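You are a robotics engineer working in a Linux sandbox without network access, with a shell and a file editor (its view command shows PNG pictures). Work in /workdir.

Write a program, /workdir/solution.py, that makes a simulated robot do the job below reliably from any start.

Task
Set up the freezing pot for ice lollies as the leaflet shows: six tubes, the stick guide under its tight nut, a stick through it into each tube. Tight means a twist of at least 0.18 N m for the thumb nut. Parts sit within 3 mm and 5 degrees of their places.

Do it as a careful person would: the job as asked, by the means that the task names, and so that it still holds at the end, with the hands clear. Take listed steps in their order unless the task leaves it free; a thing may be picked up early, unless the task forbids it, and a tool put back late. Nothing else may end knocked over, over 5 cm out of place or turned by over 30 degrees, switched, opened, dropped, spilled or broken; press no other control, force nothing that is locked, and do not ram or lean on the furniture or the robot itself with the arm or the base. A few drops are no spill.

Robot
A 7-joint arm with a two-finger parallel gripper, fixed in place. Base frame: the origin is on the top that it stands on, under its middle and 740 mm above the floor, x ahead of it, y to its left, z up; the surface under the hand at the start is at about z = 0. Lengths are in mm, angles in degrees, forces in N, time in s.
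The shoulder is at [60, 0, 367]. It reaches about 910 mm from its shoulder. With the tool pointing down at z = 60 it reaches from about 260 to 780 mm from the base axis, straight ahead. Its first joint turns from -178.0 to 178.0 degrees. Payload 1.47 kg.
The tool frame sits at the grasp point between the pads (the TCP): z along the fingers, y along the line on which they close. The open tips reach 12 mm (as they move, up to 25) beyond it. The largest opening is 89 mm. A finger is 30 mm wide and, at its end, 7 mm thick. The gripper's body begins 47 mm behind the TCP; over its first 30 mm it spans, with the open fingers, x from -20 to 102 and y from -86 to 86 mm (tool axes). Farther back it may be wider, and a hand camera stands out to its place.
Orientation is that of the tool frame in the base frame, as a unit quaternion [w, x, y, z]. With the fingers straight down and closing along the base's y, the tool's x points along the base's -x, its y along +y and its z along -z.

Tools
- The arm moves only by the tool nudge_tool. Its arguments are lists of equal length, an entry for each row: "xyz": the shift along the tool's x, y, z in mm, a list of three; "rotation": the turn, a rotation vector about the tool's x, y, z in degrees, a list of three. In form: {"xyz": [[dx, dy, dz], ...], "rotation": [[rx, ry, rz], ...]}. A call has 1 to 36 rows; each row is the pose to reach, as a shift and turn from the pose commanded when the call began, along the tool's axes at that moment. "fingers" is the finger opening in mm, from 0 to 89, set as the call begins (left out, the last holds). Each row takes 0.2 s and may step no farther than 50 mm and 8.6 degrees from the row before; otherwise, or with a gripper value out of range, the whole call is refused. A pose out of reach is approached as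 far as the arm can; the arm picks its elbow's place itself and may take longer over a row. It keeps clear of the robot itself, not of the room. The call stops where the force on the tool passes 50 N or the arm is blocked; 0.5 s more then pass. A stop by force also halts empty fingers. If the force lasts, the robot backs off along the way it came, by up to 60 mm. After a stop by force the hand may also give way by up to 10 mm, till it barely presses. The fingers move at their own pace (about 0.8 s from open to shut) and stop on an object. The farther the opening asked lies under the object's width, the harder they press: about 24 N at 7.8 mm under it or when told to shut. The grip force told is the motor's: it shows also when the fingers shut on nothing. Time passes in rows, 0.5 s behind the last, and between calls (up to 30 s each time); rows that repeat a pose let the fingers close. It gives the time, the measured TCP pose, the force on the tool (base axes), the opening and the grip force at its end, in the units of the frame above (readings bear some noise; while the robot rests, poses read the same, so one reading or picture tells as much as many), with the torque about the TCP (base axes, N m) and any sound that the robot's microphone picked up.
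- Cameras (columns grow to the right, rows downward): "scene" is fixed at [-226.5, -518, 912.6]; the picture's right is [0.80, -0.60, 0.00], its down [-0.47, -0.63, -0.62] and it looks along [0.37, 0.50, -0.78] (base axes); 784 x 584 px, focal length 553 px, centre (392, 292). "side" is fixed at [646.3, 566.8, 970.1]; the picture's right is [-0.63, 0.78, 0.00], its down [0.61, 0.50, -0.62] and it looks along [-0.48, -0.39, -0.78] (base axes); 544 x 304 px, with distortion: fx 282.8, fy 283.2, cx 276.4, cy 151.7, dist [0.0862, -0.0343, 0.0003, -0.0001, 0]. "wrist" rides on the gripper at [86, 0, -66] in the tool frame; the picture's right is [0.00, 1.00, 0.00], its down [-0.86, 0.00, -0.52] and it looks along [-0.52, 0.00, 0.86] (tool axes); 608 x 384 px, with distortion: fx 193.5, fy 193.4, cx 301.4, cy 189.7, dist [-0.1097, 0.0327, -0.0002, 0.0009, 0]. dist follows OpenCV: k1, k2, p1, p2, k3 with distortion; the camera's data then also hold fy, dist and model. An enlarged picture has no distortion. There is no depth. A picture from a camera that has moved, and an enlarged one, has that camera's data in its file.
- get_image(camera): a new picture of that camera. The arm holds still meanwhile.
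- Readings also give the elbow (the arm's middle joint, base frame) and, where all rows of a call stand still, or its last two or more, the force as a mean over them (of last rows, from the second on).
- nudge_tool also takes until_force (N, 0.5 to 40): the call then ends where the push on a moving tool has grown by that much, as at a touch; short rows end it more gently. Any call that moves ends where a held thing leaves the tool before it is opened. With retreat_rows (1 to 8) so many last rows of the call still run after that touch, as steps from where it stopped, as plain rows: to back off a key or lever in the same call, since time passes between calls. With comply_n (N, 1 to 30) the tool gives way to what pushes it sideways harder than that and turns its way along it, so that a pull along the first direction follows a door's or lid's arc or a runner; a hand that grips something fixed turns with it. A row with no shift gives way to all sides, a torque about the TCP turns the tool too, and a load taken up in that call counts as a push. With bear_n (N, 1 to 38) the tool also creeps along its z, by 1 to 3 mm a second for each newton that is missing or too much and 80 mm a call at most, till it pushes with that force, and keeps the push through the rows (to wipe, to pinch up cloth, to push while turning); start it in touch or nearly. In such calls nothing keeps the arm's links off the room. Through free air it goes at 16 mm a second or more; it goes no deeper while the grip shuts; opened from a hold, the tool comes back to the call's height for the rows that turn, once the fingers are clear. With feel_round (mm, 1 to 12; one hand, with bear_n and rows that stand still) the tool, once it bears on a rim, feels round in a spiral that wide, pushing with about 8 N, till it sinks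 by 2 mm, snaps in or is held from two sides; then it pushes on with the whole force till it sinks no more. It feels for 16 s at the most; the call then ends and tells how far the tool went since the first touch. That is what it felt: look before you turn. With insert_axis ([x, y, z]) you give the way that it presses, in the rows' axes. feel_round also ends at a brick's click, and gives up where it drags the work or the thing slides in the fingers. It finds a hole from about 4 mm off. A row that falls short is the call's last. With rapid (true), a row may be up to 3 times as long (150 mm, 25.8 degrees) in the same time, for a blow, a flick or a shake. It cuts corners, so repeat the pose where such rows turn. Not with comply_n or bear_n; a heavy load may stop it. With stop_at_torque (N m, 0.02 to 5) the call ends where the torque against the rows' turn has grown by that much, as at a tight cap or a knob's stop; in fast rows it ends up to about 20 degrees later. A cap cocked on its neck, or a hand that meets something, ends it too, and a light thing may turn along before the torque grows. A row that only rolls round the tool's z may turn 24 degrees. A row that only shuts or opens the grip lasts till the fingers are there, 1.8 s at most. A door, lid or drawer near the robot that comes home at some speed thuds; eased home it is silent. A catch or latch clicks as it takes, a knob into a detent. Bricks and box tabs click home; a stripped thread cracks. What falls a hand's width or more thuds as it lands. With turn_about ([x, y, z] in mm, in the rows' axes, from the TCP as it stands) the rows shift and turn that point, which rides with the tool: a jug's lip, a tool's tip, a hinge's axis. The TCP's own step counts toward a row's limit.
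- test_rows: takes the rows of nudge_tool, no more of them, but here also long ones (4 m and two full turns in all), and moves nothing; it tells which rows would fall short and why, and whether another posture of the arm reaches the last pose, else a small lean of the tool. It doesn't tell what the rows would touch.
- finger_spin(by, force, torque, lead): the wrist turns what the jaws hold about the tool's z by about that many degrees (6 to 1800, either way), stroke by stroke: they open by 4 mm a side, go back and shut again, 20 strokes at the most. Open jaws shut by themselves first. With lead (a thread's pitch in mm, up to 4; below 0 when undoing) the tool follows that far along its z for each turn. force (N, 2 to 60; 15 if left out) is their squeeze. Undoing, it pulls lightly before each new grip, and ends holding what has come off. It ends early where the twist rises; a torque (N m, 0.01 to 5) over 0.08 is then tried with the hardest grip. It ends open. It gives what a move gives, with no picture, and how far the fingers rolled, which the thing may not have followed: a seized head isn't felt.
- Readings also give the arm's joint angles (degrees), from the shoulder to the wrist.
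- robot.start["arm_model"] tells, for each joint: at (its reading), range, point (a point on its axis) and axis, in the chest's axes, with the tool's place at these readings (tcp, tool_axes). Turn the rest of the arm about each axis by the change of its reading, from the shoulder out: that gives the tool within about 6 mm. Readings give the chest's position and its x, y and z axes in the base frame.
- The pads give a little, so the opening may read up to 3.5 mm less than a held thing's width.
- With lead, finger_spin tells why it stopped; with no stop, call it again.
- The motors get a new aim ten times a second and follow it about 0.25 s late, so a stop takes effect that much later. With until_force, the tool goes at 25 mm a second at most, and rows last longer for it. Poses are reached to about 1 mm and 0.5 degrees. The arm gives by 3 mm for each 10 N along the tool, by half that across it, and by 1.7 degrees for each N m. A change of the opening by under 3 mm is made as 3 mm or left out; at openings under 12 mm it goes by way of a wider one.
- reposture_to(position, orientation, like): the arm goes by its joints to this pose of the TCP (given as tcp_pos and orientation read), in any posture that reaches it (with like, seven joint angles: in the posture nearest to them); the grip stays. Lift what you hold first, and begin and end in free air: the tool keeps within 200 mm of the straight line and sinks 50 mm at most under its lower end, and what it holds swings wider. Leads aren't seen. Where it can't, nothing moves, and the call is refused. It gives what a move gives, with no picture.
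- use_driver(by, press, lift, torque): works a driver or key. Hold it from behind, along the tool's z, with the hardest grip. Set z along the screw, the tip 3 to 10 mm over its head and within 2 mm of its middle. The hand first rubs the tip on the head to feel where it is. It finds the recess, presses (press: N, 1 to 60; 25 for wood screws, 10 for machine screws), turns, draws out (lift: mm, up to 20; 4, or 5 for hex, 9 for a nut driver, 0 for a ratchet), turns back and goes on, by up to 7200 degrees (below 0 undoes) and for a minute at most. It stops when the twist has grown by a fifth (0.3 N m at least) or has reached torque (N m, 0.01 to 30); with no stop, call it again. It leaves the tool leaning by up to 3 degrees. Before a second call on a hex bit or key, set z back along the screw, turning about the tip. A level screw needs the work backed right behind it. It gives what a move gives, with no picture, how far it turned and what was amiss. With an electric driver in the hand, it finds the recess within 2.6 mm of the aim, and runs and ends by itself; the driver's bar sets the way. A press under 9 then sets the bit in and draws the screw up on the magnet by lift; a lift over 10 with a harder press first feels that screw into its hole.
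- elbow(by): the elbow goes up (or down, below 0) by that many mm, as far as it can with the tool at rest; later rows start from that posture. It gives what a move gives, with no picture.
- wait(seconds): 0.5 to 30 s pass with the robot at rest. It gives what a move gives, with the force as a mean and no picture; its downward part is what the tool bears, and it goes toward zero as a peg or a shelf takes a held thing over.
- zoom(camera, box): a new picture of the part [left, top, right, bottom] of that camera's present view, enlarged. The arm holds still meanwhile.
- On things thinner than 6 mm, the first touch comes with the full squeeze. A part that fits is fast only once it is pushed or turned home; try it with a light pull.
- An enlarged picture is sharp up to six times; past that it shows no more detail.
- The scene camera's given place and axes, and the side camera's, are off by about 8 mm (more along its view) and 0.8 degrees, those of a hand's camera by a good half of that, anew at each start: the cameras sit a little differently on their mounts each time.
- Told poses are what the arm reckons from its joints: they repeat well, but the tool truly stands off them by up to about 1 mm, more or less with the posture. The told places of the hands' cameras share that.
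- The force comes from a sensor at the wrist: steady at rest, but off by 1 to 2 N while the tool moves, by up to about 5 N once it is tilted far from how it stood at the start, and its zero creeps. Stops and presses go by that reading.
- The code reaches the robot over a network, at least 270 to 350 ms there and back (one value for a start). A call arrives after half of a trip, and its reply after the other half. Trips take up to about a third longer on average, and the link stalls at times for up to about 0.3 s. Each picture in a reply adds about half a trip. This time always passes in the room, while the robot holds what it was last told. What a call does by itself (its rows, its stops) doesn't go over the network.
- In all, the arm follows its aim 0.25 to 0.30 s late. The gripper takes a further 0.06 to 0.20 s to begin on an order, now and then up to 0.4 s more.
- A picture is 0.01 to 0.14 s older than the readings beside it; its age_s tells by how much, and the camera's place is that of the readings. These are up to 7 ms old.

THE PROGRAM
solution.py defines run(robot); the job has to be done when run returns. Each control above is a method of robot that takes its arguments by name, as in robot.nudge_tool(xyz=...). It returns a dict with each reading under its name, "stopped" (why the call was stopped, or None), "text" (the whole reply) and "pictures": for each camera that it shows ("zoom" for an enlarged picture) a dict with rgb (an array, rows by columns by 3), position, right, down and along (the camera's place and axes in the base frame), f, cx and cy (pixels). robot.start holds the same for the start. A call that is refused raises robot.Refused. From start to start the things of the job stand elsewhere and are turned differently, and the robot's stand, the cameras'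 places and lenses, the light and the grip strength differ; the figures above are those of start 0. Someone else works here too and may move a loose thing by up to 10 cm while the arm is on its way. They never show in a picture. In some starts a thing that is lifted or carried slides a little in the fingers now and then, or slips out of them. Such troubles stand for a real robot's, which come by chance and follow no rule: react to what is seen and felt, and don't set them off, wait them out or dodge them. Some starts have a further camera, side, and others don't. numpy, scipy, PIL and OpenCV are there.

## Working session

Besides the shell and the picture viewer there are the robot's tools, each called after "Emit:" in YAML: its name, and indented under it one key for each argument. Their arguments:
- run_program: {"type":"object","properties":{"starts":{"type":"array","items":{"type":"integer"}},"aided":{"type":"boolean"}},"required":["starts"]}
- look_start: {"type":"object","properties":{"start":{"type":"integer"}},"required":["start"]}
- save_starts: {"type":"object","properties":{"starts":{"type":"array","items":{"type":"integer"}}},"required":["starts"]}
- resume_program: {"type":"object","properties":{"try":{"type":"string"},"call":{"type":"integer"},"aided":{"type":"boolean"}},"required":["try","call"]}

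Start 0 reads:
time_s: 0.0
tcp_pos: [382.1, -261.5, 359.7]
orientation: [0.001, 0.0, 1.0, -0.001]
contact_force: [0.0, 0.0, 0.1]
wrist_torque: [0.0, 0.0, 0.0]
opening: 88.8
gripper_force: 0.1
joint angles: [-35.0, -11.7, -3.8, 124.0, -0.9, 67.6, 141.6]
elbow: [51.1, 2.0, 665.2]
chest position: [-0.1, 0.2, 367.0]
chest axes: [[1.0, -0.0002, 0.0], [0.0002, 1.0, 0.0], [0.0, 0.0, 1.0]]
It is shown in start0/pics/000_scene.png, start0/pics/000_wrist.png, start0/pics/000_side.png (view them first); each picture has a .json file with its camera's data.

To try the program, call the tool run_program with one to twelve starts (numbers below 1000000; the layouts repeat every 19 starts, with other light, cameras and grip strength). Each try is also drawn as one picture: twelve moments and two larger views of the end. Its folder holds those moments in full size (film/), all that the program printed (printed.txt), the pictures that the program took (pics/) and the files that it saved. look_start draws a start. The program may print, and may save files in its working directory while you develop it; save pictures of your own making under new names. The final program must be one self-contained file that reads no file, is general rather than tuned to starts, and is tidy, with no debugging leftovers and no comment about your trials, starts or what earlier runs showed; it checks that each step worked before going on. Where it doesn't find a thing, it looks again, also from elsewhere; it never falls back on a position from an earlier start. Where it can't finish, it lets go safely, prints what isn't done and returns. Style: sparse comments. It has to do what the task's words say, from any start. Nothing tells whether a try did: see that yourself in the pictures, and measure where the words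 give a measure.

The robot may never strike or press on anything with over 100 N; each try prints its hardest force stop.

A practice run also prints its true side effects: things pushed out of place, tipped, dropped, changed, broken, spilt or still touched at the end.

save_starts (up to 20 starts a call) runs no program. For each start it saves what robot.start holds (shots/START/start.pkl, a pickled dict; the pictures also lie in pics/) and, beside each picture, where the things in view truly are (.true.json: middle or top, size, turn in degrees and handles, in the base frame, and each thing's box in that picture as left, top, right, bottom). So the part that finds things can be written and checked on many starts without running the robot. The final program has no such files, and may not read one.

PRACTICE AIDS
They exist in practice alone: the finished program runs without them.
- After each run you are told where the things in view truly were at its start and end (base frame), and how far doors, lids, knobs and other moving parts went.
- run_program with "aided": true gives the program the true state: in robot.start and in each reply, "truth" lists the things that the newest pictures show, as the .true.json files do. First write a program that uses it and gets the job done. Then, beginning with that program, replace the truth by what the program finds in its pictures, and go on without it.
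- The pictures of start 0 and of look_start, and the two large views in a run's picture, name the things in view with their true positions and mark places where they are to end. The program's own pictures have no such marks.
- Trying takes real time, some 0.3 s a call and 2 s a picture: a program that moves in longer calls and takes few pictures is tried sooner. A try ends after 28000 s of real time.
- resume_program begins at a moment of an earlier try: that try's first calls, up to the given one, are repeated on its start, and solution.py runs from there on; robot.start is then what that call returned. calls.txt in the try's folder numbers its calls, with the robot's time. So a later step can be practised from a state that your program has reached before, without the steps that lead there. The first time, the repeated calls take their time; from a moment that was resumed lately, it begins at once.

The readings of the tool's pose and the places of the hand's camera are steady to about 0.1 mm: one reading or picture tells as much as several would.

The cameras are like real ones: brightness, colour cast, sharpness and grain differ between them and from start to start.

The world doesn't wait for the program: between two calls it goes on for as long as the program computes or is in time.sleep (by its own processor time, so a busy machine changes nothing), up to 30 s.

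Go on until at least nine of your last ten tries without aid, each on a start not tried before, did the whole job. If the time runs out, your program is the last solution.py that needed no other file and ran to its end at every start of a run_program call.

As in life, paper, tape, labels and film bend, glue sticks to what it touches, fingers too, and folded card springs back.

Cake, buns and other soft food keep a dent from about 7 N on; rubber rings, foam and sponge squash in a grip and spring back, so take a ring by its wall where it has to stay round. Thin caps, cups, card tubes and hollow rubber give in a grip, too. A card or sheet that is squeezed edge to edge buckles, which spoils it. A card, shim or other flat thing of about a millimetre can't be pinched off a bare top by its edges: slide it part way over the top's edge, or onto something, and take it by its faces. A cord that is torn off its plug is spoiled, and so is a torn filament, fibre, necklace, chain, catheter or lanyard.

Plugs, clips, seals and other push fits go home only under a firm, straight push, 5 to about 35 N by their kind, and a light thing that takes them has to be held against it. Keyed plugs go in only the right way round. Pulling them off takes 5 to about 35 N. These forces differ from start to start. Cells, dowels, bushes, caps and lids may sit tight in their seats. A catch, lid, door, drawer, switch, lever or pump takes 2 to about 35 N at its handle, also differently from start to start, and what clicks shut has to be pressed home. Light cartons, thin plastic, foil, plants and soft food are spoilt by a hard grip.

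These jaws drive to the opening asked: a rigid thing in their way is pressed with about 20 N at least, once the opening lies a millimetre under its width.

```bash
cd /workdir; ls -laR . | head -50; cat start0/pics/*.json
```

```text
.:
total 16
drwxr-xr-x  4 agent agent 4096 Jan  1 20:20 .
drwxr-xr-x 22 root  root  4096 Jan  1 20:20 ..
drwxr-xr-x  2 agent agent 4096 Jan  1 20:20 pics
drwxr-xr-x  3 agent agent 4096 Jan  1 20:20 start0

./pics:
total 8
drwxr-xr-x 2 agent agent 4096 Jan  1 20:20 .
drwxr-xr-x 4 agent agent 4096 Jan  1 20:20 ..

./start0:
total 12
drwxr-xr-x 3 agent agent 4096 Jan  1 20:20 .
drwxr-xr-x 4 agent agent 4096 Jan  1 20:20 ..
drwxr-xr-x 2 agent agent 4096 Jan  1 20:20 pics

./start0/pics:
total 1404
drwxr-xr-x 2 agent agent   4096 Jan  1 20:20 .
drwxr-xr-x 3 agent agent   4096 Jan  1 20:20 ..
-rw-r--r-- 1 agent agent    196 Jan  1  1970 000_scene.json
-rw-r--r-- 1 agent agent 719882 Jan  1  1970 000_scene.png
-rw-r--r-- 1 agent agent    274 Jan  1  1970 000_side.json
-rw-r--r-- 1 agent agent 346577 Jan  1  1970 000_side.png
-rw-r--r-- 1 agent agent    273 Jan  1  1970 000_wrist.json
-rw-r--r-- 1 agent agent 344984 Jan  1  1970 000_wrist.png
{"position": [-226.5, -518.0, 912.6], "right": [0.8014, -0.5981, 0.0], "down": [-0.469, -0.6285, -0.6205], "along": [0.3711, 0.4973, -0.7842], "f": 553.2, "cx": 392.0, "cy": 292.0, "age_s": 0.105}{"position": [646.3, 566.8, 970.1], "right": [-0.6318, 0.7752, 0.0], "down": [0.6076, 0.4952, -0.6209], "along": [-0.4813, -0.3923, -0.7839], "f": 282.8, "cx": 276.4, "cy": 151.7, "fy": 283.2, "dist": [0.0862, -0.0343, 0.0003, -0.0001, 0], "model": "radial", "age_s": 0.075}{"position": [295.5, -260.3, 426.5], "right": [0.0011, 1.0, -0.0016], "down": [0.8551, -0.0002, 0.5185], "along": [0.5185, -0.002, -0.8551], "f": 193.5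, "cx": 301.4, "cy": 189.7, "fy": 193.4, "dist": [-0.1097, 0.0327, -0.0002, 0.0009, 0], "model": "radial", "age_s": 0.031}
```

View /workdir/start0/pics/000_scene.png

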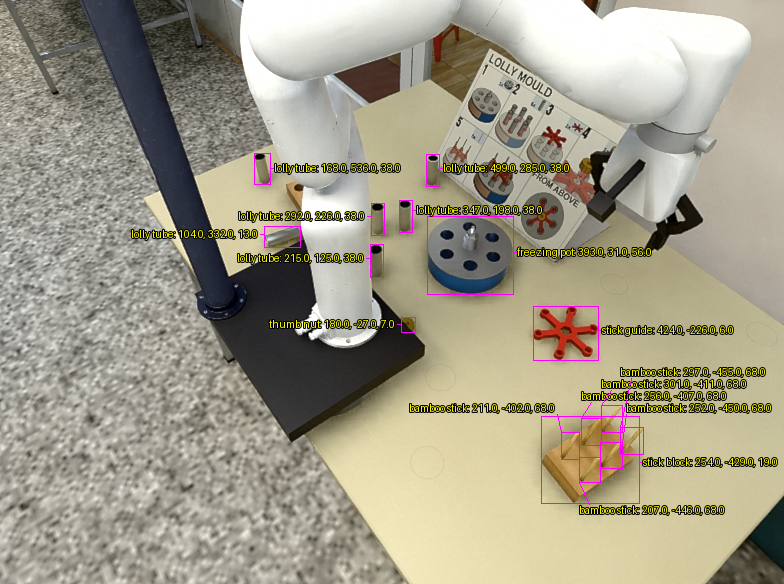

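View /workdir/start0/pics/000_wrist.png

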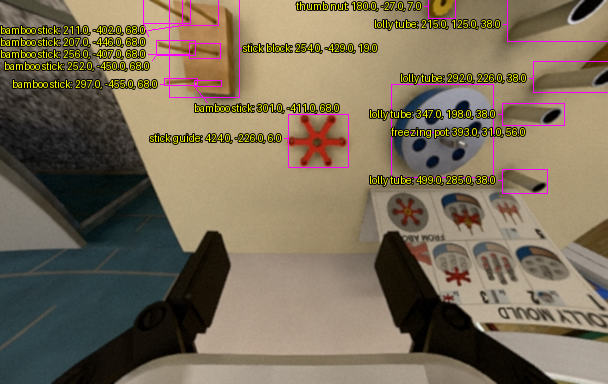

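View /workdir/start0/pics/000_side.png

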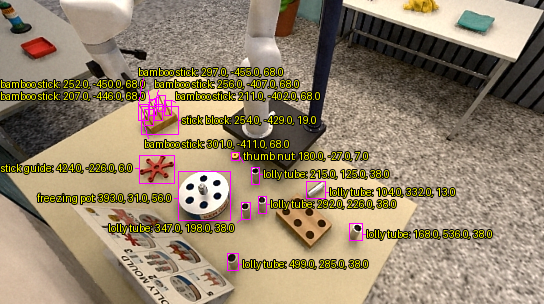

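Emit:
save_starts:
  starts: [0,1,2,3,4,5,6,7,8,9,10,11,12,13,14,15,16,17,18]

```text
shots/0: start.pkl, pics/000_scene.true.json, pics/000_wrist.true.json, pics/000_side.true.json
shots/1: start.pkl, pics/000_scene.true.json, pics/000_wrist.true.json, pics/000_side.true.json
shots/2: start.pkl, pics/000_scene.true.json, pics/000_wrist.true.json, pics/000_side.true.json
shots/3: start.pkl, pics/000_scene.true.json, pics/000_wrist.true.json, pics/000_side.true.json
shots/4: start.pkl, pics/000_scene.true.json, pics/000_wrist.true.json, pics/000_side.true.json
shots/5: start.pkl, pics/000_scene.true.json, pics/000_wrist.true.json, pics/000_side.true.json
shots/6: start.pkl, pics/000_scene.true.json, pics/000_wrist.true.json, pics/000_side.true.json
shots/7: start.pkl, pics/000_scene.true.json, pics/000_wrist.true.json, pics/000_side.true.json
shots/8: start.pkl, pics/000_scene.true.json, pics/000_wrist.true.json, pics/000_side.true.json
shots/9: start.pkl, pics/000_scene.true.json, pics/000_wrist.true.json, pics/000_side.true.json
shots/10: start.pkl, pics/000_scene.true.json, pics/000_wrist.true.json, pics/000_side.true.json
shots/11: start.pkl, pics/000_scene.true.json, pics/000_wrist.true.json, pics/000_side.true.json
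shots/12: start.pkl, pics/000_scene.true.json, pics/000_wrist.true.json, pics/000_side.true.json
shots/13: start.pkl, pics/000_scene.true.json, pics/000_wrist.true.json, pics/000_side.true.json
shots/14: start.pkl, pics/000_scene.true.json, pics/000_wrist.true.json, pics/000_side.true.json
shots/15: start.pkl, pics/000_scene.true.json, pics/000_wrist.true.json, pics/000_side.true.json
shots/16: start.pkl, pics/000_scene.true.json, pics/000_wrist.true.json, pics/000_side.true.json
shots/17: start.pkl, pics/000_scene.true.json, pics/000_wrist.true.json, pics/000_side.true.json
shots/18: start.pkl, pics/000_scene.true.json, pics/000_wrist.true.json, pics/000_side.true.json
```

```bash
cd /workdir; nproc; free -g; python3 -V; python3 -c "import cv2,scipy,numpy;print(cv2.__version__,scipy.__version__,numpy.__version__)"; pip list 2>/dev/null
```

```text
2
               total        used        free      shared  buff/cache   available
Mem:               3           0           3           0           0           3
Swap:              0           0           0
Python 3.13.15
4.12.0 1.16.1 2.3.5
```

```bash
cd /workdir; ls shots/0 shots/0/pics; cat shots/0/pics/000_scene.true.json; python3 -c "
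import pickle
d=pickle.load(open('shots/0/start.pkl','rb'))
for k,v in d.items():
    if k=='pictures':
        for c,p in v.items(): print(c,{a:(b.shape if hasattr(b,'shape') else b) for a,b in p.items()})
    else: print(k,v)
"
```

```text
shots/0:
pics
start.pkl

shots/0/pics:
000_scene.json
000_scene.png
000_scene.true.json
000_side.json
000_side.png
000_side.true.json
000_wrist.json
000_wrist.png
000_wrist.true.json
{"time_s": 0.0, "things": [{"name": "freezing pot", "centre": [393.0, 31.0, 56.0], "size": [180.0, 180.0, 112.0], "yaw": 169.0, "tilt": 0, "foot_top_z": [0.0, 112.0], "box": [427, 216, 513, 294]}, {"name": "lolly tube", "centre": [499.0, 285.0, 38.0], "size": [26.0, 26.0, 76.0], "yaw": -112.0, "tilt": 0, "foot_top_z": [0.0, 76.0], "box": [426, 154, 439, 186]}, {"name": "lolly tube", "centre": [215.0, 125.0, 38.0], "size": [26.0, 26.0, 76.0], "yaw": 127.0, "tilt": 0, "foot_top_z": [0.0, 76.0], "box": [370, 244, 383, 277]}, {"name": "lolly tube", "centre": [168.0, 536.0, 38.0], "size": [26.0, 26.0, 76.0], "yaw": 52.0, "tilt": 0, "foot_top_z": [0.0, 76.0], "box": [254, 153, 270, 184]}, {"name": "lolly tube", "centre": [292.0, 226.0, 38.0], "size": [26.0, 26.0, 76.0], "yaw": -58.0, "tilt": 0, "foot_top_z": [0.0, 76.0], "box": [371, 203, 384, 235]}, {"name": "lolly tube", "centre": [104.0, 332.0, 13.0], "size": [26.0, 26.0, 76.0], "yaw": 80.0, "tilt": 90, "foot_top_z": [-6.0, 31.0], "box": [264, 226, 300, 247]}, {"name": "lolly tube", "centre": [347.0, 198.0, 38.0], "size": [26.0, 26.0, 76.0], "yaw": 94.0, "tilt": 0, "foot_top_z": [0.0, 76.0], "box": [399, 200, 412, 232]}, {"name": "stick guide", "centre": [424.0, -226.0, 6.0], "size": [131.0, 116.0, 12.0], "yaw": 90.0, "tilt": 0, "foot_top_z": [0.0, 12.0], "box": [533, 306, 598, 360]}, {"name": "bamboo stick",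 "centre": [211.0, -402.0, 68.0], "size": [6.0, 6.0, 120.0], "yaw": -96.0, "tilt": 0, "foot_top_z": [8.0, 128.0], "box": [561, 432, 579, 459]}, {"name": "bamboo stick", "centre": [207.0, -446.0, 68.0], "size": [6.0, 6.0, 120.0], "yaw": -96.0, "tilt": 0, "foot_top_z": [8.0, 128.0], "box": [579, 457, 600, 482]}, {"name": "bamboo stick", "centre": [256.0, -407.0, 68.0], "size": [6.0, 6.0, 120.0], "yaw": -96.0, "tilt": 0, "foot_top_z": [8.0, 128.0], "box": [581, 418, 601, 445]}, {"name": "bamboo stick", "centre": [252.0, -450.0, 68.0], "size": [6.0, 6.0, 120.0], "yaw": -96.0, "tilt": 0, "foot_top_z": [8.0, 128.0], "box": [600, 442, 622, 468]}, {"name": "bamboo stick", "centre": [301.0, -411.0, 68.0], "size": [6.0, 6.0, 120.0], "yaw": -96.0, "tilt": 0, "foot_top_z": [8.0, 128.0], "box": [601, 405, 622, 432]}, {"name": "bamboo stick", "centre": [297.0, -455.0, 68.0], "size": [6.0, 6.0, 120.0], "yaw": -96.0, "tilt": 0, "foot_top_z": [8.0, 128.0], "box": [620, 427, 643, 454]}, {"name": "thumb nut", "centre": [180.0, -27.0, 7.0], "size": [33.0, 33.0, 14.0], "yaw": -96.0, "tilt": 0, "foot_top_z": [0.0, 14.0], "box": [401, 317, 415, 332]}, {"name": "stick block", "centre": [254.0, -429.0, 19.0], "size": [80.0, 130.0, 38.0], "yaw": -96.0, "tilt": 0, "foot_top_z": [0.0, 38.0], "box": [541, 416, 639, 503]}]}stopped None
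text time_s: 0.0
tcp_pos: [382.1, -261.5, 359.7]
orientation: [0.001, 0.0, 1.0, -0.001]
contact_force: [0.0, 0.0, 0.1]
wrist_torque: [0.0, 0.0, 0.0]
opening: 88.8
gripper_force: 0.1
joint angles: [-35.0, -11.7, -3.8, 124.0, -0.9, 67.6, 141.6]
elbow: [51.1, 2.0, 665.2]
chest position: [-0.1, 0.2, 367.0]
chest axes: [[1.0, -0.0002, 0.0], [0.0002, 1.0, 0.0], [0.0, 0.0, 1.0]]
time_s 0.0
tcp_pos [382.1, -261.5, 359.7]
orientation [0.001, 0.0, 1.0, -0.001]
contact_force [0.0, 0.0, 0.1]
wrist_torque [0.0, 0.0, 0.0]
opening 88.8
gripper_force 0.1
joint angles [-35.0, -11.7, -3.8, 124.0, -0.9, 67.6, 141.6]
elbow [51.1, 2.0, 665.2]
chest position [-0.1, 0.2, 367.0]
chest axes [[1.0, -0.0002, 0.0], [0.0002, 1.0, 0.0], [0.0, 0.0, 1.0]]
scene {'position': (3,), 'right': (3,), 'down': (3,), 'along': (3,), 'f': 553.2, 'cx': 392.0, 'cy': 292.0, 'age_s': 0.105, 'rgb': (584, 784, 3)}
wrist {'position': (3,), 'right': (3,), 'down': (3,), 'along': (3,), 'f': 193.5, 'cx': 301.4, 'cy': 189.7, 'fy': 193.4, 'dist': (5,), 'model': 'radial', 'age_s': 0.031, 'rgb': (384, 608, 3)}
side {'position': (3,), 'right': (3,), 'down': (3,), 'along': (3,), 'f': 282.8, 'cx': 276.4, 'cy': 151.7, 'fy': 283.2, 'dist': (5,), 'model': 'radial', 'age_s': 0.075, 'rgb': (304, 544, 3)}
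arm_model {'at': [-34.96, -11.7, -3.79, 123.97, -0.86, 67.59, 141.63], 'range': [[-175.0, 175.0], [-116.0, 118.0], [-175.0, 175.0], [-3.0, 181.0], [-175.0, 175.0], [-95.0, 178.0], [-175.0, 175.0]], 'point': [[60.0, 0.0, 0.0], [60.0, 0.0, 0.0], [11.3, 34.0, 286.9], [51.3, 1.8, 297.6], [322.2, -214.0, 239.4], [322.2, -214.0, 239.4], [381.9, -261.3, 142.5]], 'axis': [[0.0, 0.0, 1.0], [0.573, 0.8196, 0.0], [-0.1662, 0.1162, 0.9792], [0.6248, 0.7807, 0.0134], [0.7256, -0.5742, -0.3792], [0.6204, 0.7842, -0.0004], [0.0014, -0.0016, -1.0]], 'slides': [False, False, False, False, False, False, False], 'tcp': [382.2, -261.5, -7.3], 'tool_axes': [[-1.0, -0.0003, -0.0014], [-0.0003, 1.0, -0.0016], [0.0014, -0.0016, -1.0]]}
```

```bash
cd /workdir; cat > summ.py <<'E'
import json,glob,pickle,sys
for s in range(19):
    T={}
    for c in ['scene','wrist','side']:
        try: t=json.load(open(f'shots/{s}/pics/000_{c}.true.json'))
        except: continue
        for th in t['things']:
            T[(th['name'],tuple(th['centre']))]=th
    d=pickle.load(open(f'shots/{s}/start.pkl','rb'))
    print('---',s,d['tcp_pos'],d['orientation'],d['joint angles'],d['chest position'],list(d['pictures']), d['pictures']['scene']['position'], d['pictures']['scene']['f'],d['pictures']['wrist']['f'])
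    for k,th in sorted(T.items()):
        if th['name']=='bamboo stick': continue
        print('  ',th['name'],th['centre'],th['size'],th['yaw'],th['tilt'],th['foot_top_z'],{a:b for a,b in th.items() if a not in('name','centre','size','yaw','tilt','foot_top_z','box')})
    print('   sticks',[(th['centre'],th['size'][2],th['tilt']) for k,th in sorted(T.items()) if th['name']=='bamboo stick'])
E
python3 summ.py
python3 -c "
import pickle,cv2,numpy as np
for g in range(4):
    ims=[]
    for s in range(g*6,g*6+6):
        if s<19: im=pickle.load(open(f'shots/{s}/start.pkl','rb'))['pictures']['scene']['rgb'][...,::-1].copy(); cv2.putText(im,str(s),(10,30),0,1,(0,0,255),2)
        else: im=np.zeros_like(im)
        ims.append(im)
    cv2.imwrite(f'/tmp/m{g}.png',np.vstack([np.hstack(ims[i:i+2]) for i in (0,2,4)]))
"
```

```text
--- 0 [382.1, -261.5, 359.7] [0.001, 0.0, 1.0, -0.001] [-35.0, -11.7, -3.8, 124.0, -0.9, 67.6, 141.6] [-0.1, 0.2, 367.0] ['scene', 'wrist', 'side'] [-226.5 -518.   912.6] 553.2 193.5
   freezing pot [393.0, 31.0, 56.0] [180.0, 180.0, 112.0] 169.0 0 [0.0, 112.0] {}
   lolly tube [104.0, 332.0, 13.0] [26.0, 26.0, 76.0] 80.0 90 [-6.0, 31.0] {}
   lolly tube [168.0, 536.0, 38.0] [26.0, 26.0, 76.0] 52.0 0 [0.0, 76.0] {}
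   lolly tube [215.0, 125.0, 38.0] [26.0, 26.0, 76.0] 127.0 0 [0.0, 76.0] {}
   lolly tube [292.0, 226.0, 38.0] [26.0, 26.0, 76.0] -58.0 0 [0.0, 76.0] {}
   lolly tube [347.0, 198.0, 38.0] [26.0, 26.0, 76.0] 94.0 0 [0.0, 76.0] {}
   lolly tube [499.0, 285.0, 38.0] [26.0, 26.0, 76.0] -112.0 0 [0.0, 76.0] {}
   stick block [254.0, -429.0, 19.0] [80.0, 130.0, 38.0] -96.0 0 [0.0, 38.0] {}
   stick guide [424.0, -226.0, 6.0] [131.0, 116.0, 12.0] 90.0 0 [0.0, 12.0] {}
   thumb nut [180.0, -27.0, 7.0] [33.0, 33.0, 14.0] -96.0 0 [0.0, 14.0] {}
   sticks [([207.0, -446.0, 68.0], 120.0, 0), ([211.0, -402.0, 68.0], 120.0, 0), ([252.0, -450.0, 68.0], 120.0, 0), ([256.0, -407.0, 68.0], 120.0, 0), ([297.0, -455.0, 68.0], 120.0, 0), ([301.0, -411.0, 68.0], 120.0, 0)]
--- 1 [363.8, 144.2, 303.3] [-0.001, 0.001, 1.0, 0.0] [62.3, -29.7, -33.5, 144.2, -17.9, 62.5, -139.0] [0.0, -0.2, 366.9] ['scene', 'wrist', 'side'] [1181.3 -224.2  840.9] 722.0 193.5
   freezing pot [569.0, -61.0, 56.0] [180.0, 180.0, 112.0] 34.0 0 [0.0, 112.0] {}
   lolly tube [462.0, -281.0, 38.0] [26.0, 26.0, 76.0] -55.0 0 [0.0, 76.0] {}
   lolly tube [527.0, -228.0, 38.0] [26.0, 26.0, 76.0] 85.0 0 [0.0, 76.0] {}
   lolly tube [588.0, -251.0, 38.0] [26.0, 26.0, 76.0] 42.0 0 [0.0, 76.0] {}
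   lolly tube [670.0, -355.0, 38.0] [26.0, 26.0, 76.0] 167.0 0 [0.0, 76.0] {}
   lolly tube [681.0, -162.0, 38.0] [26.0, 26.0, 76.0] 156.0 0 [0.0, 76.0] {}
   lolly tube [777.0, -46.0, 38.0] [26.0, 26.0, 76.0] 4.0 0 [0.0, 76.0] {}
   stick block [313.0, 283.0, 19.0] [80.0, 130.0, 38.0] 166.0 0 [0.0, 38.0] {}
   stick guide [388.0, 27.0, 6.0] [131.0, 116.0, 12.0] 130.0 0 [0.0, 12.0] {}
   thumb nut [451.0, -156.0, 7.0] [33.0, 33.0, 14.0] -172.0 0 [0.0, 14.0] {}
   sticks [([281.0, 244.0, 68.0], 120.0, 0), ([292.0, 288.0, 68.0], 120.0, 0), ([303.0, 332.0, 68.0], 120.0, 0), ([324.0, 234.0, 68.0], 120.0, 0), ([335.0, 277.0, 68.0], 120.0, 0), ([345.0, 321.0, 68.0], 120.0, 0)]
--- 2 [267.7, -277.5, 339.1] [0.0, -0.001, 1.0, 0.0] [-59.2, -24.5, 5.3, 138.6, 2.4, 65.9, 124.6] [0.0, -0.0, 367.0] ['scene', 'wrist', 'side'] [ 699.6 -692.7  913.4] 515.0 193.5
   freezing pot [536.0, -259.0, 56.0] [180.0, 180.0, 112.0] -126.0 0 [0.0, 112.0] {}
   lolly tube [174.0, 53.0, 13.0] [26.0, 26.0, 76.0] 145.0 90 [-3.0, 29.0] {}
   lolly tube [320.0, -58.0, 38.0] [26.0, 26.0, 76.0] -120.0 0 [0.0, 76.0] {}
   lolly tube [346.0, 249.0, 38.0] [26.0, 26.0, 76.0] -21.0 0 [0.0, 76.0] {}
   lolly tube [496.0, 116.0, 38.0] [26.0, 26.0, 76.0] -121.0 0 [0.0, 76.0] {}
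   lolly tube [527.0, -48.0, 38.0] [26.0, 26.0, 76.0] 96.0 0 [0.0, 76.0] {}
   lolly tube [545.0, 137.0, 38.0] [26.0, 26.0, 76.0] -56.0 0 [0.0, 76.0] {}
   stick guide [735.0, -158.0, 6.0] [131.0, 116.0, 12.0] -66.0 0 [0.0, 12.0] {}
   thumb nut [182.0, -49.0, 7.0] [33.0, 33.0, 14.0] 174.0 0 [0.0, 14.0] {}
   sticks [([647.0, -412.0, 68.0], 120.0, 0), ([667.0, -372.0, 68.0], 120.0, 0), ([686.0, -432.0, 68.0], 120.0, 0), ([687.0, -332.0, 68.0], 120.0, 0), ([706.0, -392.0, 68.0], 120.0, 0), ([727.0, -351.0, 68.0], 120.0, 0)]
--- 3 [439.4, 303.7, 291.9] [0.0, 0.0, 1.0, 0.0] [28.5, 5.2, 10.5, 116.9, -1.1, 58.1, -140.5] [-0.1, 0.0, 367.1] ['scene', 'wrist', 'side'] [513.6 911.7 711.1] 801.7 193.5
   freezing pot [384.0, 139.0, 56.0] [180.0, 180.0, 112.0] -4.0 0 [0.0, 112.0] {}
   lolly tube [517.0, 394.0, 38.0] [26.0, 26.0, 76.0] 32.0 0 [0.0, 76.0] {}
   lolly tube [540.0, 59.0, 38.0] [26.0, 26.0, 76.0] -155.0 0 [0.0, 76.0] {}
   lolly tube [600.0, 429.0, 38.0] [26.0, 26.0, 76.0] -120.0 0 [0.0, 76.0] {}
   lolly tube [629.0, 15.0, 38.0] [26.0, 26.0, 76.0] 67.0 0 [0.0, 76.0] {}
   lolly tube [650.0, 86.0, 38.0] [26.0, 26.0, 76.0] 12.0 0 [0.0, 76.0] {}
   lolly tube [799.0, 188.0, 38.0] [26.0, 26.0, 76.0] -125.0 0 [0.0, 76.0] {}
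   stick guide [233.0, -26.0, 6.0] [131.0, 116.0, 12.0] -135.0 0 [0.0, 12.0] {}
   thumb nut [513.0, 289.0, 7.0] [33.0, 33.0, 14.0] -96.0 0 [0.0, 14.0] {}
   tube block [665.0, 269.0, 16.0] [170.0, 112.0, 32.0] -135.0 0 [0.0, 32.0] {}
   sticks [([177.0, -340.0, 68.0], 120.0, 0), ([193.0, -299.0, 68.0], 120.0, 0), ([218.0, -357.0, 68.0], 120.0, 0), ([235.0, -316.0, 68.0], 120.0, 0), ([260.0, -374.0, 68.0], 120.0, 0), ([276.0, -333.0, 68.0], 120.0, 0)]
--- 4 [123.9, 481.1, 360.5] [0.0, 0.0, 1.0, -0.001] [76.6, 1.9, 6.0, 109.2, -0.2, 69.0, -97.3] [0.1, -0.1, 367.0] ['scene', 'wrist', 'side'] [ 179.  -623.3  685. ] 585.0 193.5
   freezing pot [308.0, 196.0, 56.0] [180.0, 180.0, 112.0] -11.0 0 [0.0, 112.0] {}
   lolly tube [58.0, 582.0, 38.0] [26.0, 26.0, 76.0] 179.0 0 [0.0, 76.0] {}
   lolly tube [118.0, 518.0, 38.0] [26.0, 26.0, 76.0] -137.0 0 [0.0, 76.0] {}
   lolly tube [251.0, 355.0, 38.0] [26.0, 26.0, 76.0] 45.0 0 [0.0, 76.0] {}
   lolly tube [278.0, 432.0, 38.0] [26.0, 26.0, 76.0] -176.0 0 [0.0, 76.0] {}
   lolly tube [359.0, 415.0, 38.0] [26.0, 26.0, 76.0] 149.0 0 [0.0, 76.0] {}
   lolly tube [360.0, 680.0, 38.0] [26.0, 26.0, 76.0] -118.0 0 [0.0, 76.0] {}
   stick guide [241.0, -53.0, 6.0] [131.0, 116.0, 12.0] -92.0 0 [0.0, 12.0] {}
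   thumb nut [383.0, 542.0, 7.0] [33.0, 33.0, 14.0] 167.0 0 [0.0, 14.0] {}
   tube block [280.0, 560.0, 16.0] [170.0, 112.0, 32.0] -90.0 0 [0.0, 32.0] {}
   sticks [([219.0, -206.0, 68.0], 120.0, 0), ([245.0, -171.0, 68.0], 120.0, 0), ([255.0, -233.0, 68.0], 120.0, 0), ([281.0, -198.0, 68.0], 120.0, 0), ([291.0, -260.0, 68.0], 120.0, 0), ([317.0, -224.0, 68.0], 120.0, 0)]
--- 5 [436.5, -306.1, 360.1] [0.0, 0.0, 1.0, 0.0] [-34.6, 1.8, -4.6, 109.3, 0.1, 68.9, 140.8] [0.1, 0.1, 366.9] ['scene', 'wrist', 'side'] [578.8 570.8 853.2] 582.6 193.5
   freezing pot [312.0, -62.0, 56.0] [180.0, 180.0, 112.0] -136.0 0 [0.0, 112.0] {}
   leaflet [626.0, -196.0, 133.0] [420.0, 193.0, 265.0] -154.0 0 [0.0, 265.0] {}
   lolly tube [359.0, 84.0, 38.0] [26.0, 26.0, 76.0] -120.0 0 [0.0, 76.0] {}
   lolly tube [369.0, 147.0, 38.0] [26.0, 26.0, 76.0] -94.0 0 [0.0, 76.0] {}
   lolly tube [394.0, 209.0, 38.0] [26.0, 26.0, 76.0] -111.0 0 [0.0, 76.0] {}
   lolly tube [451.0, -1.0, 38.0] [26.0, 26.0, 76.0] 83.0 0 [0.0, 76.0] {}
   lolly tube [514.0, 275.0, 38.0] [26.0, 26.0, 76.0] -124.0 0 [0.0, 76.0] {}
   lolly tube [748.0, 88.0, 38.0] [26.0, 26.0, 76.0] -129.0 0 [0.0, 76.0] {}
   stick guide [144.0, -166.0, 6.0] [131.0, 116.0, 12.0] -130.0 0 [0.0, 12.0] {}
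   thumb nut [520.0, 94.0, 7.0] [33.0, 33.0, 14.0] -158.0 0 [0.0, 14.0] {}
   sticks [([48.0, -328.0, 68.0], 120.0, 0), ([67.0, -289.0, 68.0], 120.0, 0), ([88.0, -348.0, 68.0], 120.0, 0), ([107.0, -308.0, 68.0], 120.0, 0), ([129.0, -368.0, 68.0], 120.0, 0), ([148.0, -328.0, 68.0], 120.0, 0)]
--- 6 [455.4, -81.1, 314.7] [0.0, -0.001, 1.0, 0.0] [-100.1, -53.9, 68.9, 127.4, 49.5, 82.7, 128.2] [-0.2, -0.0, 367.0] ['scene', 'wrist', 'side'] [ 848.8 -866.7  810.4] 624.5 193.5
   freezing pot [441.0, -247.0, 56.0] [180.0, 180.0, 112.0] 172.0 0 [0.0, 112.0] {}
   lolly tube [142.0, -383.0, 38.0] [26.0, 26.0, 76.0] 99.0 0 [0.0, 76.0] {}
   lolly tube [196.0, -265.0, 38.0] [26.0, 26.0, 76.0] -149.0 0 [0.0, 76.0] {}
   lolly tube [285.0, -447.0, 38.0] [26.0, 26.0, 76.0] -81.0 0 [0.0, 76.0] {}
   lolly tube [289.0, -752.0, 38.0] [26.0, 26.0, 76.0] -26.0 0 [0.0, 76.0] {}
   lolly tube [472.0, -631.0, 38.0] [26.0, 26.0, 76.0] 120.0 0 [0.0, 76.0] {}
   lolly tube [477.0, -533.0, 38.0] [26.0, 26.0, 76.0] 123.0 0 [0.0, 76.0] {}
   stick block [296.0, 162.0, 19.0] [80.0, 130.0, 38.0] 66.0 0 [0.0, 38.0] {}
   stick guide [215.0, -70.0, 6.0] [131.0, 116.0, 12.0] 80.0 0 [0.0, 12.0] {}
   thumb nut [166.0, -213.0, 7.0] [33.0, 33.0, 14.0] -83.0 0 [0.0, 14.0] {}
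   sticks [([246.0, 161.0, 68.0], 120.0, 0), ([264.0, 201.0, 68.0], 120.0, 0), ([287.0, 142.0, 68.0], 120.0, 0), ([305.0, 183.0, 68.0], 120.0, 0), ([329.0, 124.0, 68.0], 120.0, 0), ([346.0, 165.0, 68.0], 120.0, 0)]
--- 7 [376.1, 343.9, 330.8] [0.0, 0.0, 1.0, 0.0] [41.5, -0.5, 5.9, 116.9, 0.0, 63.6, -132.6] [-0.1, -0.0, 367.0] ['scene', 'wrist', 'side'] [-260.7 1034.9 1159.6] 802.3 193.5
   freezing pot [344.0, 175.0, 56.0] [180.0, 180.0, 112.0] 89.0 0 [0.0, 112.0] {}
   leaflet [575.0, 273.0, 133.0] [420.0, 193.0, 265.0] -90.0 0 [0.0, 265.0] {}
   lolly tube [177.0, 594.0, 38.0] [26.0, 26.0, 76.0] 175.0 0 [0.0, 76.0] {}
   lolly tube [192.0, 154.0, 38.0] [26.0, 26.0, 76.0] 24.0 0 [0.0, 76.0] {}
   lolly tube [209.0, 353.0, 38.0] [26.0, 26.0, 76.0] -136.0 0 [0.0, 76.0] {}
   lolly tube [282.0, 388.0, 38.0] [26.0, 26.0, 76.0] 99.0 0 [0.0, 76.0] {}
   lolly tube [325.0, 313.0, 38.0] [26.0, 26.0, 76.0] 96.0 0 [0.0, 76.0] {}
   lolly tube [467.0, 704.0, 38.0] [26.0, 26.0, 76.0] -161.0 0 [0.0, 76.0] {}
   stick guide [290.0, -53.0, 6.0] [131.0, 116.0, 12.0] -92.0 0 [0.0, 12.0] {}
   thumb nut [117.0, 390.0, 7.0] [33.0, 33.0, 14.0] -50.0 0 [0.0, 14.0] {}
   sticks [([236.0, -236.0, 68.0], 120.0, 0), ([240.0, -192.0, 68.0], 120.0, 0), ([280.0, -240.0, 68.0], 120.0, 0), ([285.0, -197.0, 68.0], 120.0, 0), ([325.0, -245.0, 68.0], 120.0, 0), ([330.0, -201.0, 68.0], 120.0, 0)]
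--- 8 [460.9, -45.2, 328.7] [0.0, 0.0, 1.0, 0.0] [-92.9, -50.3, 67.3, 126.3, 45.9, 82.0, 135.7] [0.0, 0.1, 367.1] ['scene', 'wrist', 'side'] [-19.3 907.1 738.1] 629.3 193.5
   freezing pot [382.0, 114.0, 56.0] [180.0, 180.0, 112.0] -34.0 0 [0.0, 112.0] {}
   leaflet [648.0, 165.0, 133.0] [420.0, 193.0, 265.0] -88.0 0 [0.0, 265.0] {}
   lolly tube [121.0, 342.0, 38.0] [26.0, 26.0, 76.0] 133.0 0 [0.0, 76.0] {}
   lolly tube [183.0, 569.0, 38.0] [26.0, 26.0, 76.0] -89.0 0 [0.0, 76.0] {}
   lolly tube [226.0, 281.0, 38.0] [26.0, 26.0, 76.0] 2.0 0 [0.0, 76.0] {}
   lolly tube [322.0, 309.0, 38.0] [26.0, 26.0, 76.0] -93.0 0 [0.0, 76.0] {}
   lolly tube [401.0, 387.0, 38.0] [26.0, 26.0, 76.0] 46.0 0 [0.0, 76.0] {}
   lolly tube [438.0, 457.0, 38.0] [26.0, 26.0, 76.0] 138.0 0 [0.0, 76.0] {}
   stick guide [245.0, -125.0, 6.0] [131.0, 116.0, 12.0] -59.0 0 [0.0, 12.0] {}
   thumb nut [188.0, 196.0, 7.0] [33.0, 33.0, 14.0] 100.0 0 [0.0, 14.0] {}
   sticks [([183.0, -318.0, 68.0], 120.0, 0), ([207.0, -354.0, 68.0], 120.0, 0), ([220.0, -293.0, 68.0], 120.0, 0), ([245.0, -329.0, 68.0], 120.0, 0), ([258.0, -268.0, 68.0], 120.0, 0), ([282.0, -304.0, 68.0], 120.0, 0)]
--- 9 [230.5, -275.7, 278.7] [0.0, 0.0, 1.0, 0.0] [-62.6, -25.5, 4.2, 149.7, 2.2, 55.8, 119.9] [-0.0, 0.2, 367.1] ['scene', 'wrist', 'side'] [405.8 692.3 824.3] 620.8 193.5
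   freezing pot [441.0, -64.0, 56.0] [180.0, 180.0, 112.0] -26.0 0 [0.0, 112.0] {}
   lolly tube [405.0, 209.0, 38.0] [26.0, 26.0, 76.0] 42.0 0 [0.0, 76.0] {}
   lolly tube [411.0, 364.0, 38.0] [26.0, 26.0, 76.0] -90.0 0 [0.0, 76.0] {}
   lolly tube [431.0, 306.0, 38.0] [26.0, 26.0, 76.0] -142.0 0 [0.0, 76.0] {}
   lolly tube [451.0, 176.0, 38.0] [26.0, 26.0, 76.0] -173.0 0 [0.0, 76.0] {}
   lolly tube [489.0, 276.0, 38.0] [26.0, 26.0, 76.0] -161.0 0 [0.0, 76.0] {}
   lolly tube [508.0, 158.0, 38.0] [26.0, 26.0, 76.0] -114.0 0 [0.0, 76.0] {}
   stick block [242.0, -260.0, 19.0] [80.0, 130.0, 38.0] -107.0 0 [0.0, 38.0] {}
   stick guide [281.0, 156.0, 6.0] [131.0, 116.0, 12.0] -25.0 0 [0.0, 12.0] {}
   thumb nut [730.0, 250.0, 7.0] [33.0, 33.0, 14.0] 55.0 0 [0.0, 14.0] {}
   sticks [([192.0, -268.0, 68.0], 120.0, 0), ([205.0, -226.0, 68.0], 120.0, 0), ([235.0, -281.0, 68.0], 120.0, 0), ([248.0, -239.0, 68.0], 120.0, 0), ([279.0, -294.0, 68.0], 120.0, 0), ([291.0, -252.0, 68.0], 120.0, 0)]
--- 10 [451.0, 101.8, 307.7] [-0.001, 0.0, 1.0, 0.001] [91.5, -34.5, -67.4, 130.1, -34.0, 68.6, -137.8] [0.0, 0.1, 367.0] ['scene', 'wrist', 'side'] [920.  523.3 807.8] 516.8 193.5
   freezing pot [520.0, 47.0, 56.0] [180.0, 180.0, 112.0] 31.0 0 [0.0, 112.0] {}
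   leaflet [778.0, -96.0, 133.0] [420.0, 193.0, 265.0] -139.0 0 [0.0, 265.0] {}
   lolly tube [373.0, 283.0, 38.0] [26.0, 26.0, 76.0] 42.0 0 [0.0, 76.0] {}
   lolly tube [593.0, 326.0, 38.0] [26.0, 26.0, 76.0] 152.0 0 [0.0, 76.0] {}
   lolly tube [625.0, 230.0, 38.0] [26.0, 26.0, 76.0] 24.0 0 [0.0, 76.0] {}
   lolly tube [660.0, 436.0, 38.0] [26.0, 26.0, 76.0] -55.0 0 [0.0, 76.0] {}
   lolly tube [704.0, 158.0, 38.0] [26.0, 26.0, 76.0] 62.0 0 [0.0, 76.0] {}
   lolly tube [769.0, 121.0, 38.0] [26.0, 26.0, 76.0] -72.0 0 [0.0, 76.0] {}
   stick guide [265.0, -9.0, 6.0] [131.0, 116.0, 12.0] -148.0 0 [0.0, 12.0] {}
   thumb nut [394.0, 155.0, 7.0] [33.0, 33.0, 14.0] 39.0 0 [0.0, 14.0] {}
   sticks [([244.0, -254.0, 68.0], 120.0, 0), ([258.0, -212.0, 68.0], 120.0, 0), ([286.0, -268.0, 68.0], 120.0, 0), ([301.0, -227.0, 68.0], 120.0, 0), ([329.0, -283.0, 68.0], 120.0, 0), ([343.0, -242.0, 68.0], 120.0, 0)]
--- 11 [436.0, -154.8, 342.8] [0.0, 0.0, 1.0, 0.0] [-52.9, -14.3, 28.1, 127.5, 7.4, 65.4, 151.4] [0.1, 0.0, 367.0] ['scene', 'wrist', 'side'] [461.9 686.7 819.6] 550.2 193.5
   freezing pot [373.0, -18.0, 56.0] [180.0, 180.0, 112.0] -134.0 0 [0.0, 112.0] {}
   leaflet [486.0, -314.0, 133.0] [420.0, 193.0, 265.0] -129.0 0 [0.0, 265.0] {}
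   lolly tube [373.0, 346.0, 38.0] [26.0, 26.0, 76.0] 9.0 0 [0.0, 76.0] {}
   lolly tube [461.0, 128.0, 38.0] [26.0, 26.0, 76.0] 141.0 0 [0.0, 76.0] {}
   lolly tube [528.0, 409.0, 38.0] [26.0, 26.0, 76.0] -140.0 0 [0.0, 76.0] {}
   lolly tube [536.0, 337.0, 38.0] [26.0, 26.0, 76.0] 31.0 0 [0.0, 76.0] {}
   lolly tube [550.0, -16.0, 38.0] [26.0, 26.0, 76.0] -48.0 0 [0.0, 76.0] {}
   lolly tube [677.0, -41.0, 38.0] [26.0, 26.0, 76.0] 140.0 0 [0.0, 76.0] {}
   stick guide [268.0, -235.0, 6.0] [131.0, 116.0, 12.0] -134.0 0 [0.0, 12.0] {}
   thumb nut [352.0, 225.0, 7.0] [33.0, 33.0, 14.0] -174.0 0 [0.0, 14.0] {}
   sticks [([88.0, -276.0, 68.0], 120.0, 0), ([117.0, -311.0, 68.0], 120.0, 0), ([123.0, -248.0, 68.0], 120.0, 0), ([145.0, -346.0, 68.0], 120.0, 0), ([151.0, -283.0, 68.0], 120.0, 0), ([179.0, -318.0, 68.0], 120.0, 0)]
--- 12 [313.2, -216.6, 313.0] [0.0, 0.0, 1.0, 0.0] [-45.9, -26.2, 4.9, 144.3, 2.5, 61.8, 137.3] [-0.0, -0.0, 367.0] ['scene', 'wrist', 'side'] [ 145.9  884.1 1202.5] 750.2 193.5
   freezing pot [422.0, 37.0, 56.0] [180.0, 180.0, 112.0] -92.0 0 [0.0, 112.0] {}
   lolly tube [136.0, 438.0, 38.0] [26.0, 26.0, 76.0] -29.0 0 [0.0, 76.0] {}
   lolly tube [208.0, 194.0, 38.0] [26.0, 26.0, 76.0] -27.0 0 [0.0, 76.0] {}
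   lolly tube [228.0, 43.0, 38.0] [26.0, 26.0, 76.0] -28.0 0 [0.0, 76.0] {}
   lolly tube [394.0, 171.0, 38.0] [26.0, 26.0, 76.0] 141.0 0 [0.0, 76.0] {}
   lolly tube [401.0, 398.0, 38.0] [26.0, 26.0, 76.0] -168.0 0 [0.0, 76.0] {}
   lolly tube [461.0, 219.0, 38.0] [26.0, 26.0, 76.0] -145.0 0 [0.0, 76.0] {}
   stick block [237.0, -358.0, 19.0] [80.0, 130.0, 38.0] -113.0 0 [0.0, 38.0] {}
   stick guide [337.0, -191.0, 6.0] [131.0, 116.0, 12.0] 135.0 0 [0.0, 12.0] {}
   thumb nut [13.0, 290.0, 7.0] [33.0, 33.0, 14.0] 162.0 0 [0.0, 14.0] {}
   sticks [([187.0, -361.0, 68.0], 120.0, 0), ([204.0, -320.0, 68.0], 120.0, 0), ([228.0, -378.0, 68.0], 120.0, 0), ([246.0, -338.0, 68.0], 120.0, 0), ([270.0, -396.0, 68.0], 120.0, 0), ([287.0, -355.0, 68.0], 120.0, 0)]
--- 13 [359.8, 172.2, 308.7] [0.001, 0.002, 1.0, 0.003] [59.5, -26.2, -27.1, 142.5, -13.0, 61.6, -138.7] [0.1, -0.2, 367.0] ['scene', 'wrist', 'side'] [-196.3  830.9  883.3] 559.8 193.5
   freezing pot [319.0, 189.0, 56.0] [180.0, 180.0, 112.0] 167.0 0 [0.0, 112.0] {}
   leaflet [581.0, 310.0, 133.0] [420.0, 193.0, 265.0] -93.0 0 [0.0, 265.0] {}
   lolly tube [84.0, 606.0, 38.0] [26.0, 26.0, 76.0] 153.0 0 [0.0, 76.0] {}
   lolly tube [142.0, 482.0, 38.0] [26.0, 26.0, 76.0] -113.0 0 [0.0, 76.0] {}
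   lolly tube [156.0, 342.0, 38.0] [26.0, 26.0, 76.0] 37.0 0 [0.0, 76.0] {}
   lolly tube [287.0, 404.0, 38.0] [26.0, 26.0, 76.0] 52.0 0 [0.0, 76.0] {}
   lolly tube [393.0, 555.0, 38.0] [26.0, 26.0, 76.0] -163.0 0 [0.0, 76.0] {}
   lolly tube [419.0, 408.0, 38.0] [26.0, 26.0, 76.0] -29.0 0 [0.0, 76.0] {}
   stick guide [465.0, -43.0, 6.0] [131.0, 116.0, 12.0] -116.0 0 [0.0, 12.0] {}
   thumb nut [378.0, 630.0, 7.0] [33.0, 33.0, 14.0] -144.0 0 [0.0, 14.0] {}
   sticks [([203.0, -116.0, 68.0], 120.0, 0), ([210.0, -160.0, 68.0], 120.0, 0), ([247.0, -109.0, 68.0], 120.0, 0), ([254.0, -152.0, 68.0], 120.0, 0), ([291.0, -101.0, 68.0], 120.0, 0), ([299.0, -144.0, 68.0], 120.0, 0)]
--- 14 [447.6, -115.6, 319.9] [0.0, 0.0, 1.0, 0.0] [-57.8, -15.3, 38.4, 130.5, 10.7, 62.0, 154.5] [-0.1, -0.0, 367.0] ['scene', 'wrist', 'side'] [469.8 819.2 773.4] 636.7 193.5
   freezing pot [260.0, 80.0, 56.0] [180.0, 180.0, 112.0] 142.0 0 [0.0, 112.0] {}
   leaflet [484.0, -291.0, 133.0] [420.0, 193.0, 265.0] -129.0 0 [0.0, 265.0] {}
   lolly tube [290.0, -101.0, 38.0] [26.0, 26.0, 76.0] 83.0 0 [0.0, 76.0] {}
   lolly tube [372.0, 355.0, 38.0] [26.0, 26.0, 76.0] 8.0 0 [0.0, 76.0] {}
   lolly tube [427.0, 21.0, 38.0] [26.0, 26.0, 76.0] -180.0 0 [0.0, 76.0] {}
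   lolly tube [470.0, 115.0, 38.0] [26.0, 26.0, 76.0] -153.0 0 [0.0, 76.0] {}
   lolly tube [525.0, 95.0, 38.0] [26.0, 26.0, 76.0] 168.0 0 [0.0, 76.0] {}
   lolly tube [710.0, 330.0, 38.0] [26.0, 26.0, 76.0] 157.0 0 [0.0, 76.0] {}
   stick guide [210.0, -208.0, 6.0] [131.0, 116.0, 12.0] -123.0 0 [0.0, 12.0] {}
   thumb nut [394.0, -85.0, 7.0] [33.0, 33.0, 14.0] 157.0 0 [0.0, 14.0] {}
   sticks [([24.0, -366.0, 68.0], 120.0, 0), ([47.0, -328.0, 68.0], 120.0, 0), ([62.0, -389.0, 68.0], 120.0, 0), ([85.0, -352.0, 68.0], 120.0, 0), ([101.0, -413.0, 68.0], 120.0, 0), ([124.0, -375.0, 68.0], 120.0, 0)]
--- 15 [333.5, 133.1, 346.4] [-0.001, 0.0, 1.0, -0.001] [57.0, -37.9, -25.4, 143.6, -16.1, 72.3, -138.5] [0.0, 0.1, 367.0] ['scene', 'wrist', 'side'] [-111.1  994.7  733.4] 601.1 193.5
   freezing pot [269.0, 185.0, 56.0] [180.0, 180.0, 112.0] -86.0 0 [0.0, 112.0] {}
   leaflet [587.0, 298.0, 133.0] [420.0, 193.0, 265.0] -94.0 0 [0.0, 265.0] {}
   lolly tube [103.0, 637.0, 38.0] [26.0, 26.0, 76.0] 145.0 0 [0.0, 76.0] {}
   lolly tube [114.0, 443.0, 38.0] [26.0, 26.0, 76.0] 115.0 0 [0.0, 76.0] {}
   lolly tube [206.0, 374.0, 38.0] [26.0, 26.0, 76.0] 174.0 0 [0.0, 76.0] {}
   lolly tube [260.0, 323.0, 38.0] [26.0, 26.0, 76.0] -11.0 0 [0.0, 76.0] {}
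   lolly tube [305.0, 407.0, 38.0] [26.0, 26.0, 76.0] 40.0 0 [0.0, 76.0] {}
   lolly tube [412.0, 434.0, 38.0] [26.0, 26.0, 76.0] 116.0 0 [0.0, 76.0] {}
   stick guide [189.0, -33.0, 6.0] [131.0, 116.0, 12.0] -88.0 0 [0.0, 12.0] {}
   thumb nut [133.0, 360.0, 7.0] [33.0, 33.0, 14.0] 65.0 0 [0.0, 14.0] {}
   sticks [([203.0, -201.0, 68.0], 120.0, 0), ([223.0, -240.0, 68.0], 120.0, 0), ([243.0, -180.0, 68.0], 120.0, 0), ([263.0, -219.0, 68.0], 120.0, 0), ([283.0, -160.0, 68.0], 120.0, 0), ([303.0, -199.0, 68.0], 120.0, 0)]
--- 16 [439.7, 303.0, 296.6] [-0.001, 0.001, 1.0, 0.0] [28.5, 4.9, 10.3, 116.4, -1.0, 58.8, -140.6] [-0.2, -0.0, 367.0] ['scene', 'wrist', 'side'] [-211.7 -400.2  831.4] 608.7 193.5
   freezing pot [482.0, -74.0, 56.0] [180.0, 180.0, 112.0] -142.0 0 [0.0, 112.0] {}
   lolly tube [353.0, 8.0, 38.0] [26.0, 26.0, 76.0] -21.0 0 [0.0, 76.0] {}
   lolly tube [414.0, 159.0, 38.0] [26.0, 26.0, 76.0] -171.0 0 [0.0, 76.0] {}
   lolly tube [577.0, 164.0, 38.0] [26.0, 26.0, 76.0] -61.0 0 [0.0, 76.0] {}
   lolly tube [578.0, 417.0, 38.0] [26.0, 26.0, 76.0] -49.0 0 [0.0, 76.0] {}
   lolly tube [758.0, 202.0, 38.0] [26.0, 26.0, 76.0] -15.0 0 [0.0, 76.0] {}
   lolly tube [762.0, 73.0, 38.0] [26.0, 26.0, 76.0] -51.0 0 [0.0, 76.0] {}
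   stick guide [309.0, -219.0, 6.0] [131.0, 116.0, 12.0] -125.0 0 [0.0, 12.0] {}
   thumb nut [302.0, 166.0, 7.0] [33.0, 33.0, 14.0] 24.0 0 [0.0, 14.0] {}
   tube block [665.0, 269.0, 16.0] [170.0, 112.0, 32.0] -135.0 0 [0.0, 32.0] {}
   sticks [([45.0, -187.0, 68.0], 120.0, 0), ([62.0, -228.0, 68.0], 120.0, 0), ([80.0, -270.0, 68.0], 120.0, 0), ([86.0, -170.0, 68.0], 120.0, 0), ([103.0, -211.0, 68.0], 120.0, 0), ([120.0, -253.0, 68.0], 120.0, 0)]
--- 17 [312.2, 363.8, 289.1] [0.0, 0.001, 1.0, 0.0] [48.3, -2.7, 6.9, 126.4, 0.4, 56.2, -124.9] [0.2, -0.2, 366.9] ['scene', 'wrist', 'side'] [ 619.4 -501.1  832.3] 601.3 193.5
   freezing pot [318.0, 133.0, 56.0] [180.0, 180.0, 112.0] -65.0 0 [0.0, 112.0] {}
   lolly tube [107.0, 478.0, 38.0] [26.0, 26.0, 76.0] 82.0 0 [0.0, 76.0] {}
   lolly tube [115.0, 429.0, 38.0] [26.0, 26.0, 76.0] -106.0 0 [0.0, 76.0] {}
   lolly tube [237.0, 312.0, 38.0] [26.0, 26.0, 76.0] 86.0 0 [0.0, 76.0] {}
   lolly tube [353.0, 340.0, 38.0] [26.0, 26.0, 76.0] 153.0 0 [0.0, 76.0] {}
   lolly tube [383.0, 398.0, 38.0] [26.0, 26.0, 76.0] 14.0 0 [0.0, 76.0] {}
   lolly tube [461.0, 305.0, 38.0] [26.0, 26.0, 76.0] -92.0 0 [0.0, 76.0] {}
   stick guide [348.0, -101.0, 6.0] [131.0, 116.0, 12.0] -11.0 0 [0.0, 12.0] {}
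   thumb nut [172.0, -41.0, 7.0] [33.0, 33.0, 14.0] -37.0 0 [0.0, 14.0] {}
   tube block [280.0, 460.0, 16.0] [170.0, 112.0, 32.0] -90.0 0 [0.0, 32.0] {}
   sticks [([240.0, -300.0, 68.0], 120.0, 0), ([265.0, -263.0, 68.0], 120.0, 0), ([278.0, -325.0, 68.0], 120.0, 0), ([302.0, -288.0, 68.0], 120.0, 0), ([315.0, -350.0, 68.0], 120.0, 0), ([340.0, -314.0, 68.0], 120.0, 0)]
--- 18 [458.4, 44.0, 319.1] [0.0, 0.0, 1.0, 0.0] [83.9, -37.7, -65.9, 129.3, -36.0, 72.0, -144.0] [0.0, -0.0, 367.2] ['scene', 'wrist', 'side'] [542.7 703.1 796.7] 613.1 193.5
   freezing pot [402.0, 38.0, 56.0] [180.0, 180.0, 112.0] -63.0 0 [0.0, 112.0] {}
   lolly tube [384.0, 250.0, 38.0] [26.0, 26.0, 76.0] -149.0 0 [0.0, 76.0] {}
   lolly tube [460.0, 325.0, 38.0] [26.0, 26.0, 76.0] 46.0 0 [0.0, 76.0] {}
   lolly tube [536.0, -121.0, 38.0] [26.0, 26.0, 76.0] 2.0 0 [0.0, 76.0] {}
   lolly tube [546.0, 280.0, 38.0] [26.0, 26.0, 76.0] -6.0 0 [0.0, 76.0] {}
   lolly tube [563.0, 112.0, 38.0] [26.0, 26.0, 76.0] 106.0 0 [0.0, 76.0] {}
   lolly tube [617.0, -36.0, 38.0] [26.0, 26.0, 76.0] 100.0 0 [0.0, 76.0] {}
   stick guide [352.0, -246.0, 6.0] [131.0, 116.0, 12.0] 155.0 0 [0.0, 12.0] {}
   thumb nut [499.0, -75.0, 7.0] [33.0, 33.0, 14.0] -49.0 0 [0.0, 14.0] {}
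   tube block [665.0, 269.0, 16.0] [170.0, 112.0, 32.0] -135.0 0 [0.0, 32.0] {}
   sticks [([154.0, -285.0, 68.0], 120.0, 0), ([177.0, -324.0, 68.0], 120.0, 0), ([192.0, -263.0, 68.0], 120.0, 0), ([200.0, -362.0, 68.0], 120.0, 0), ([215.0, -301.0, 68.0], 120.0, 0), ([238.0, -340.0, 68.0], 120.0, 0)]
```

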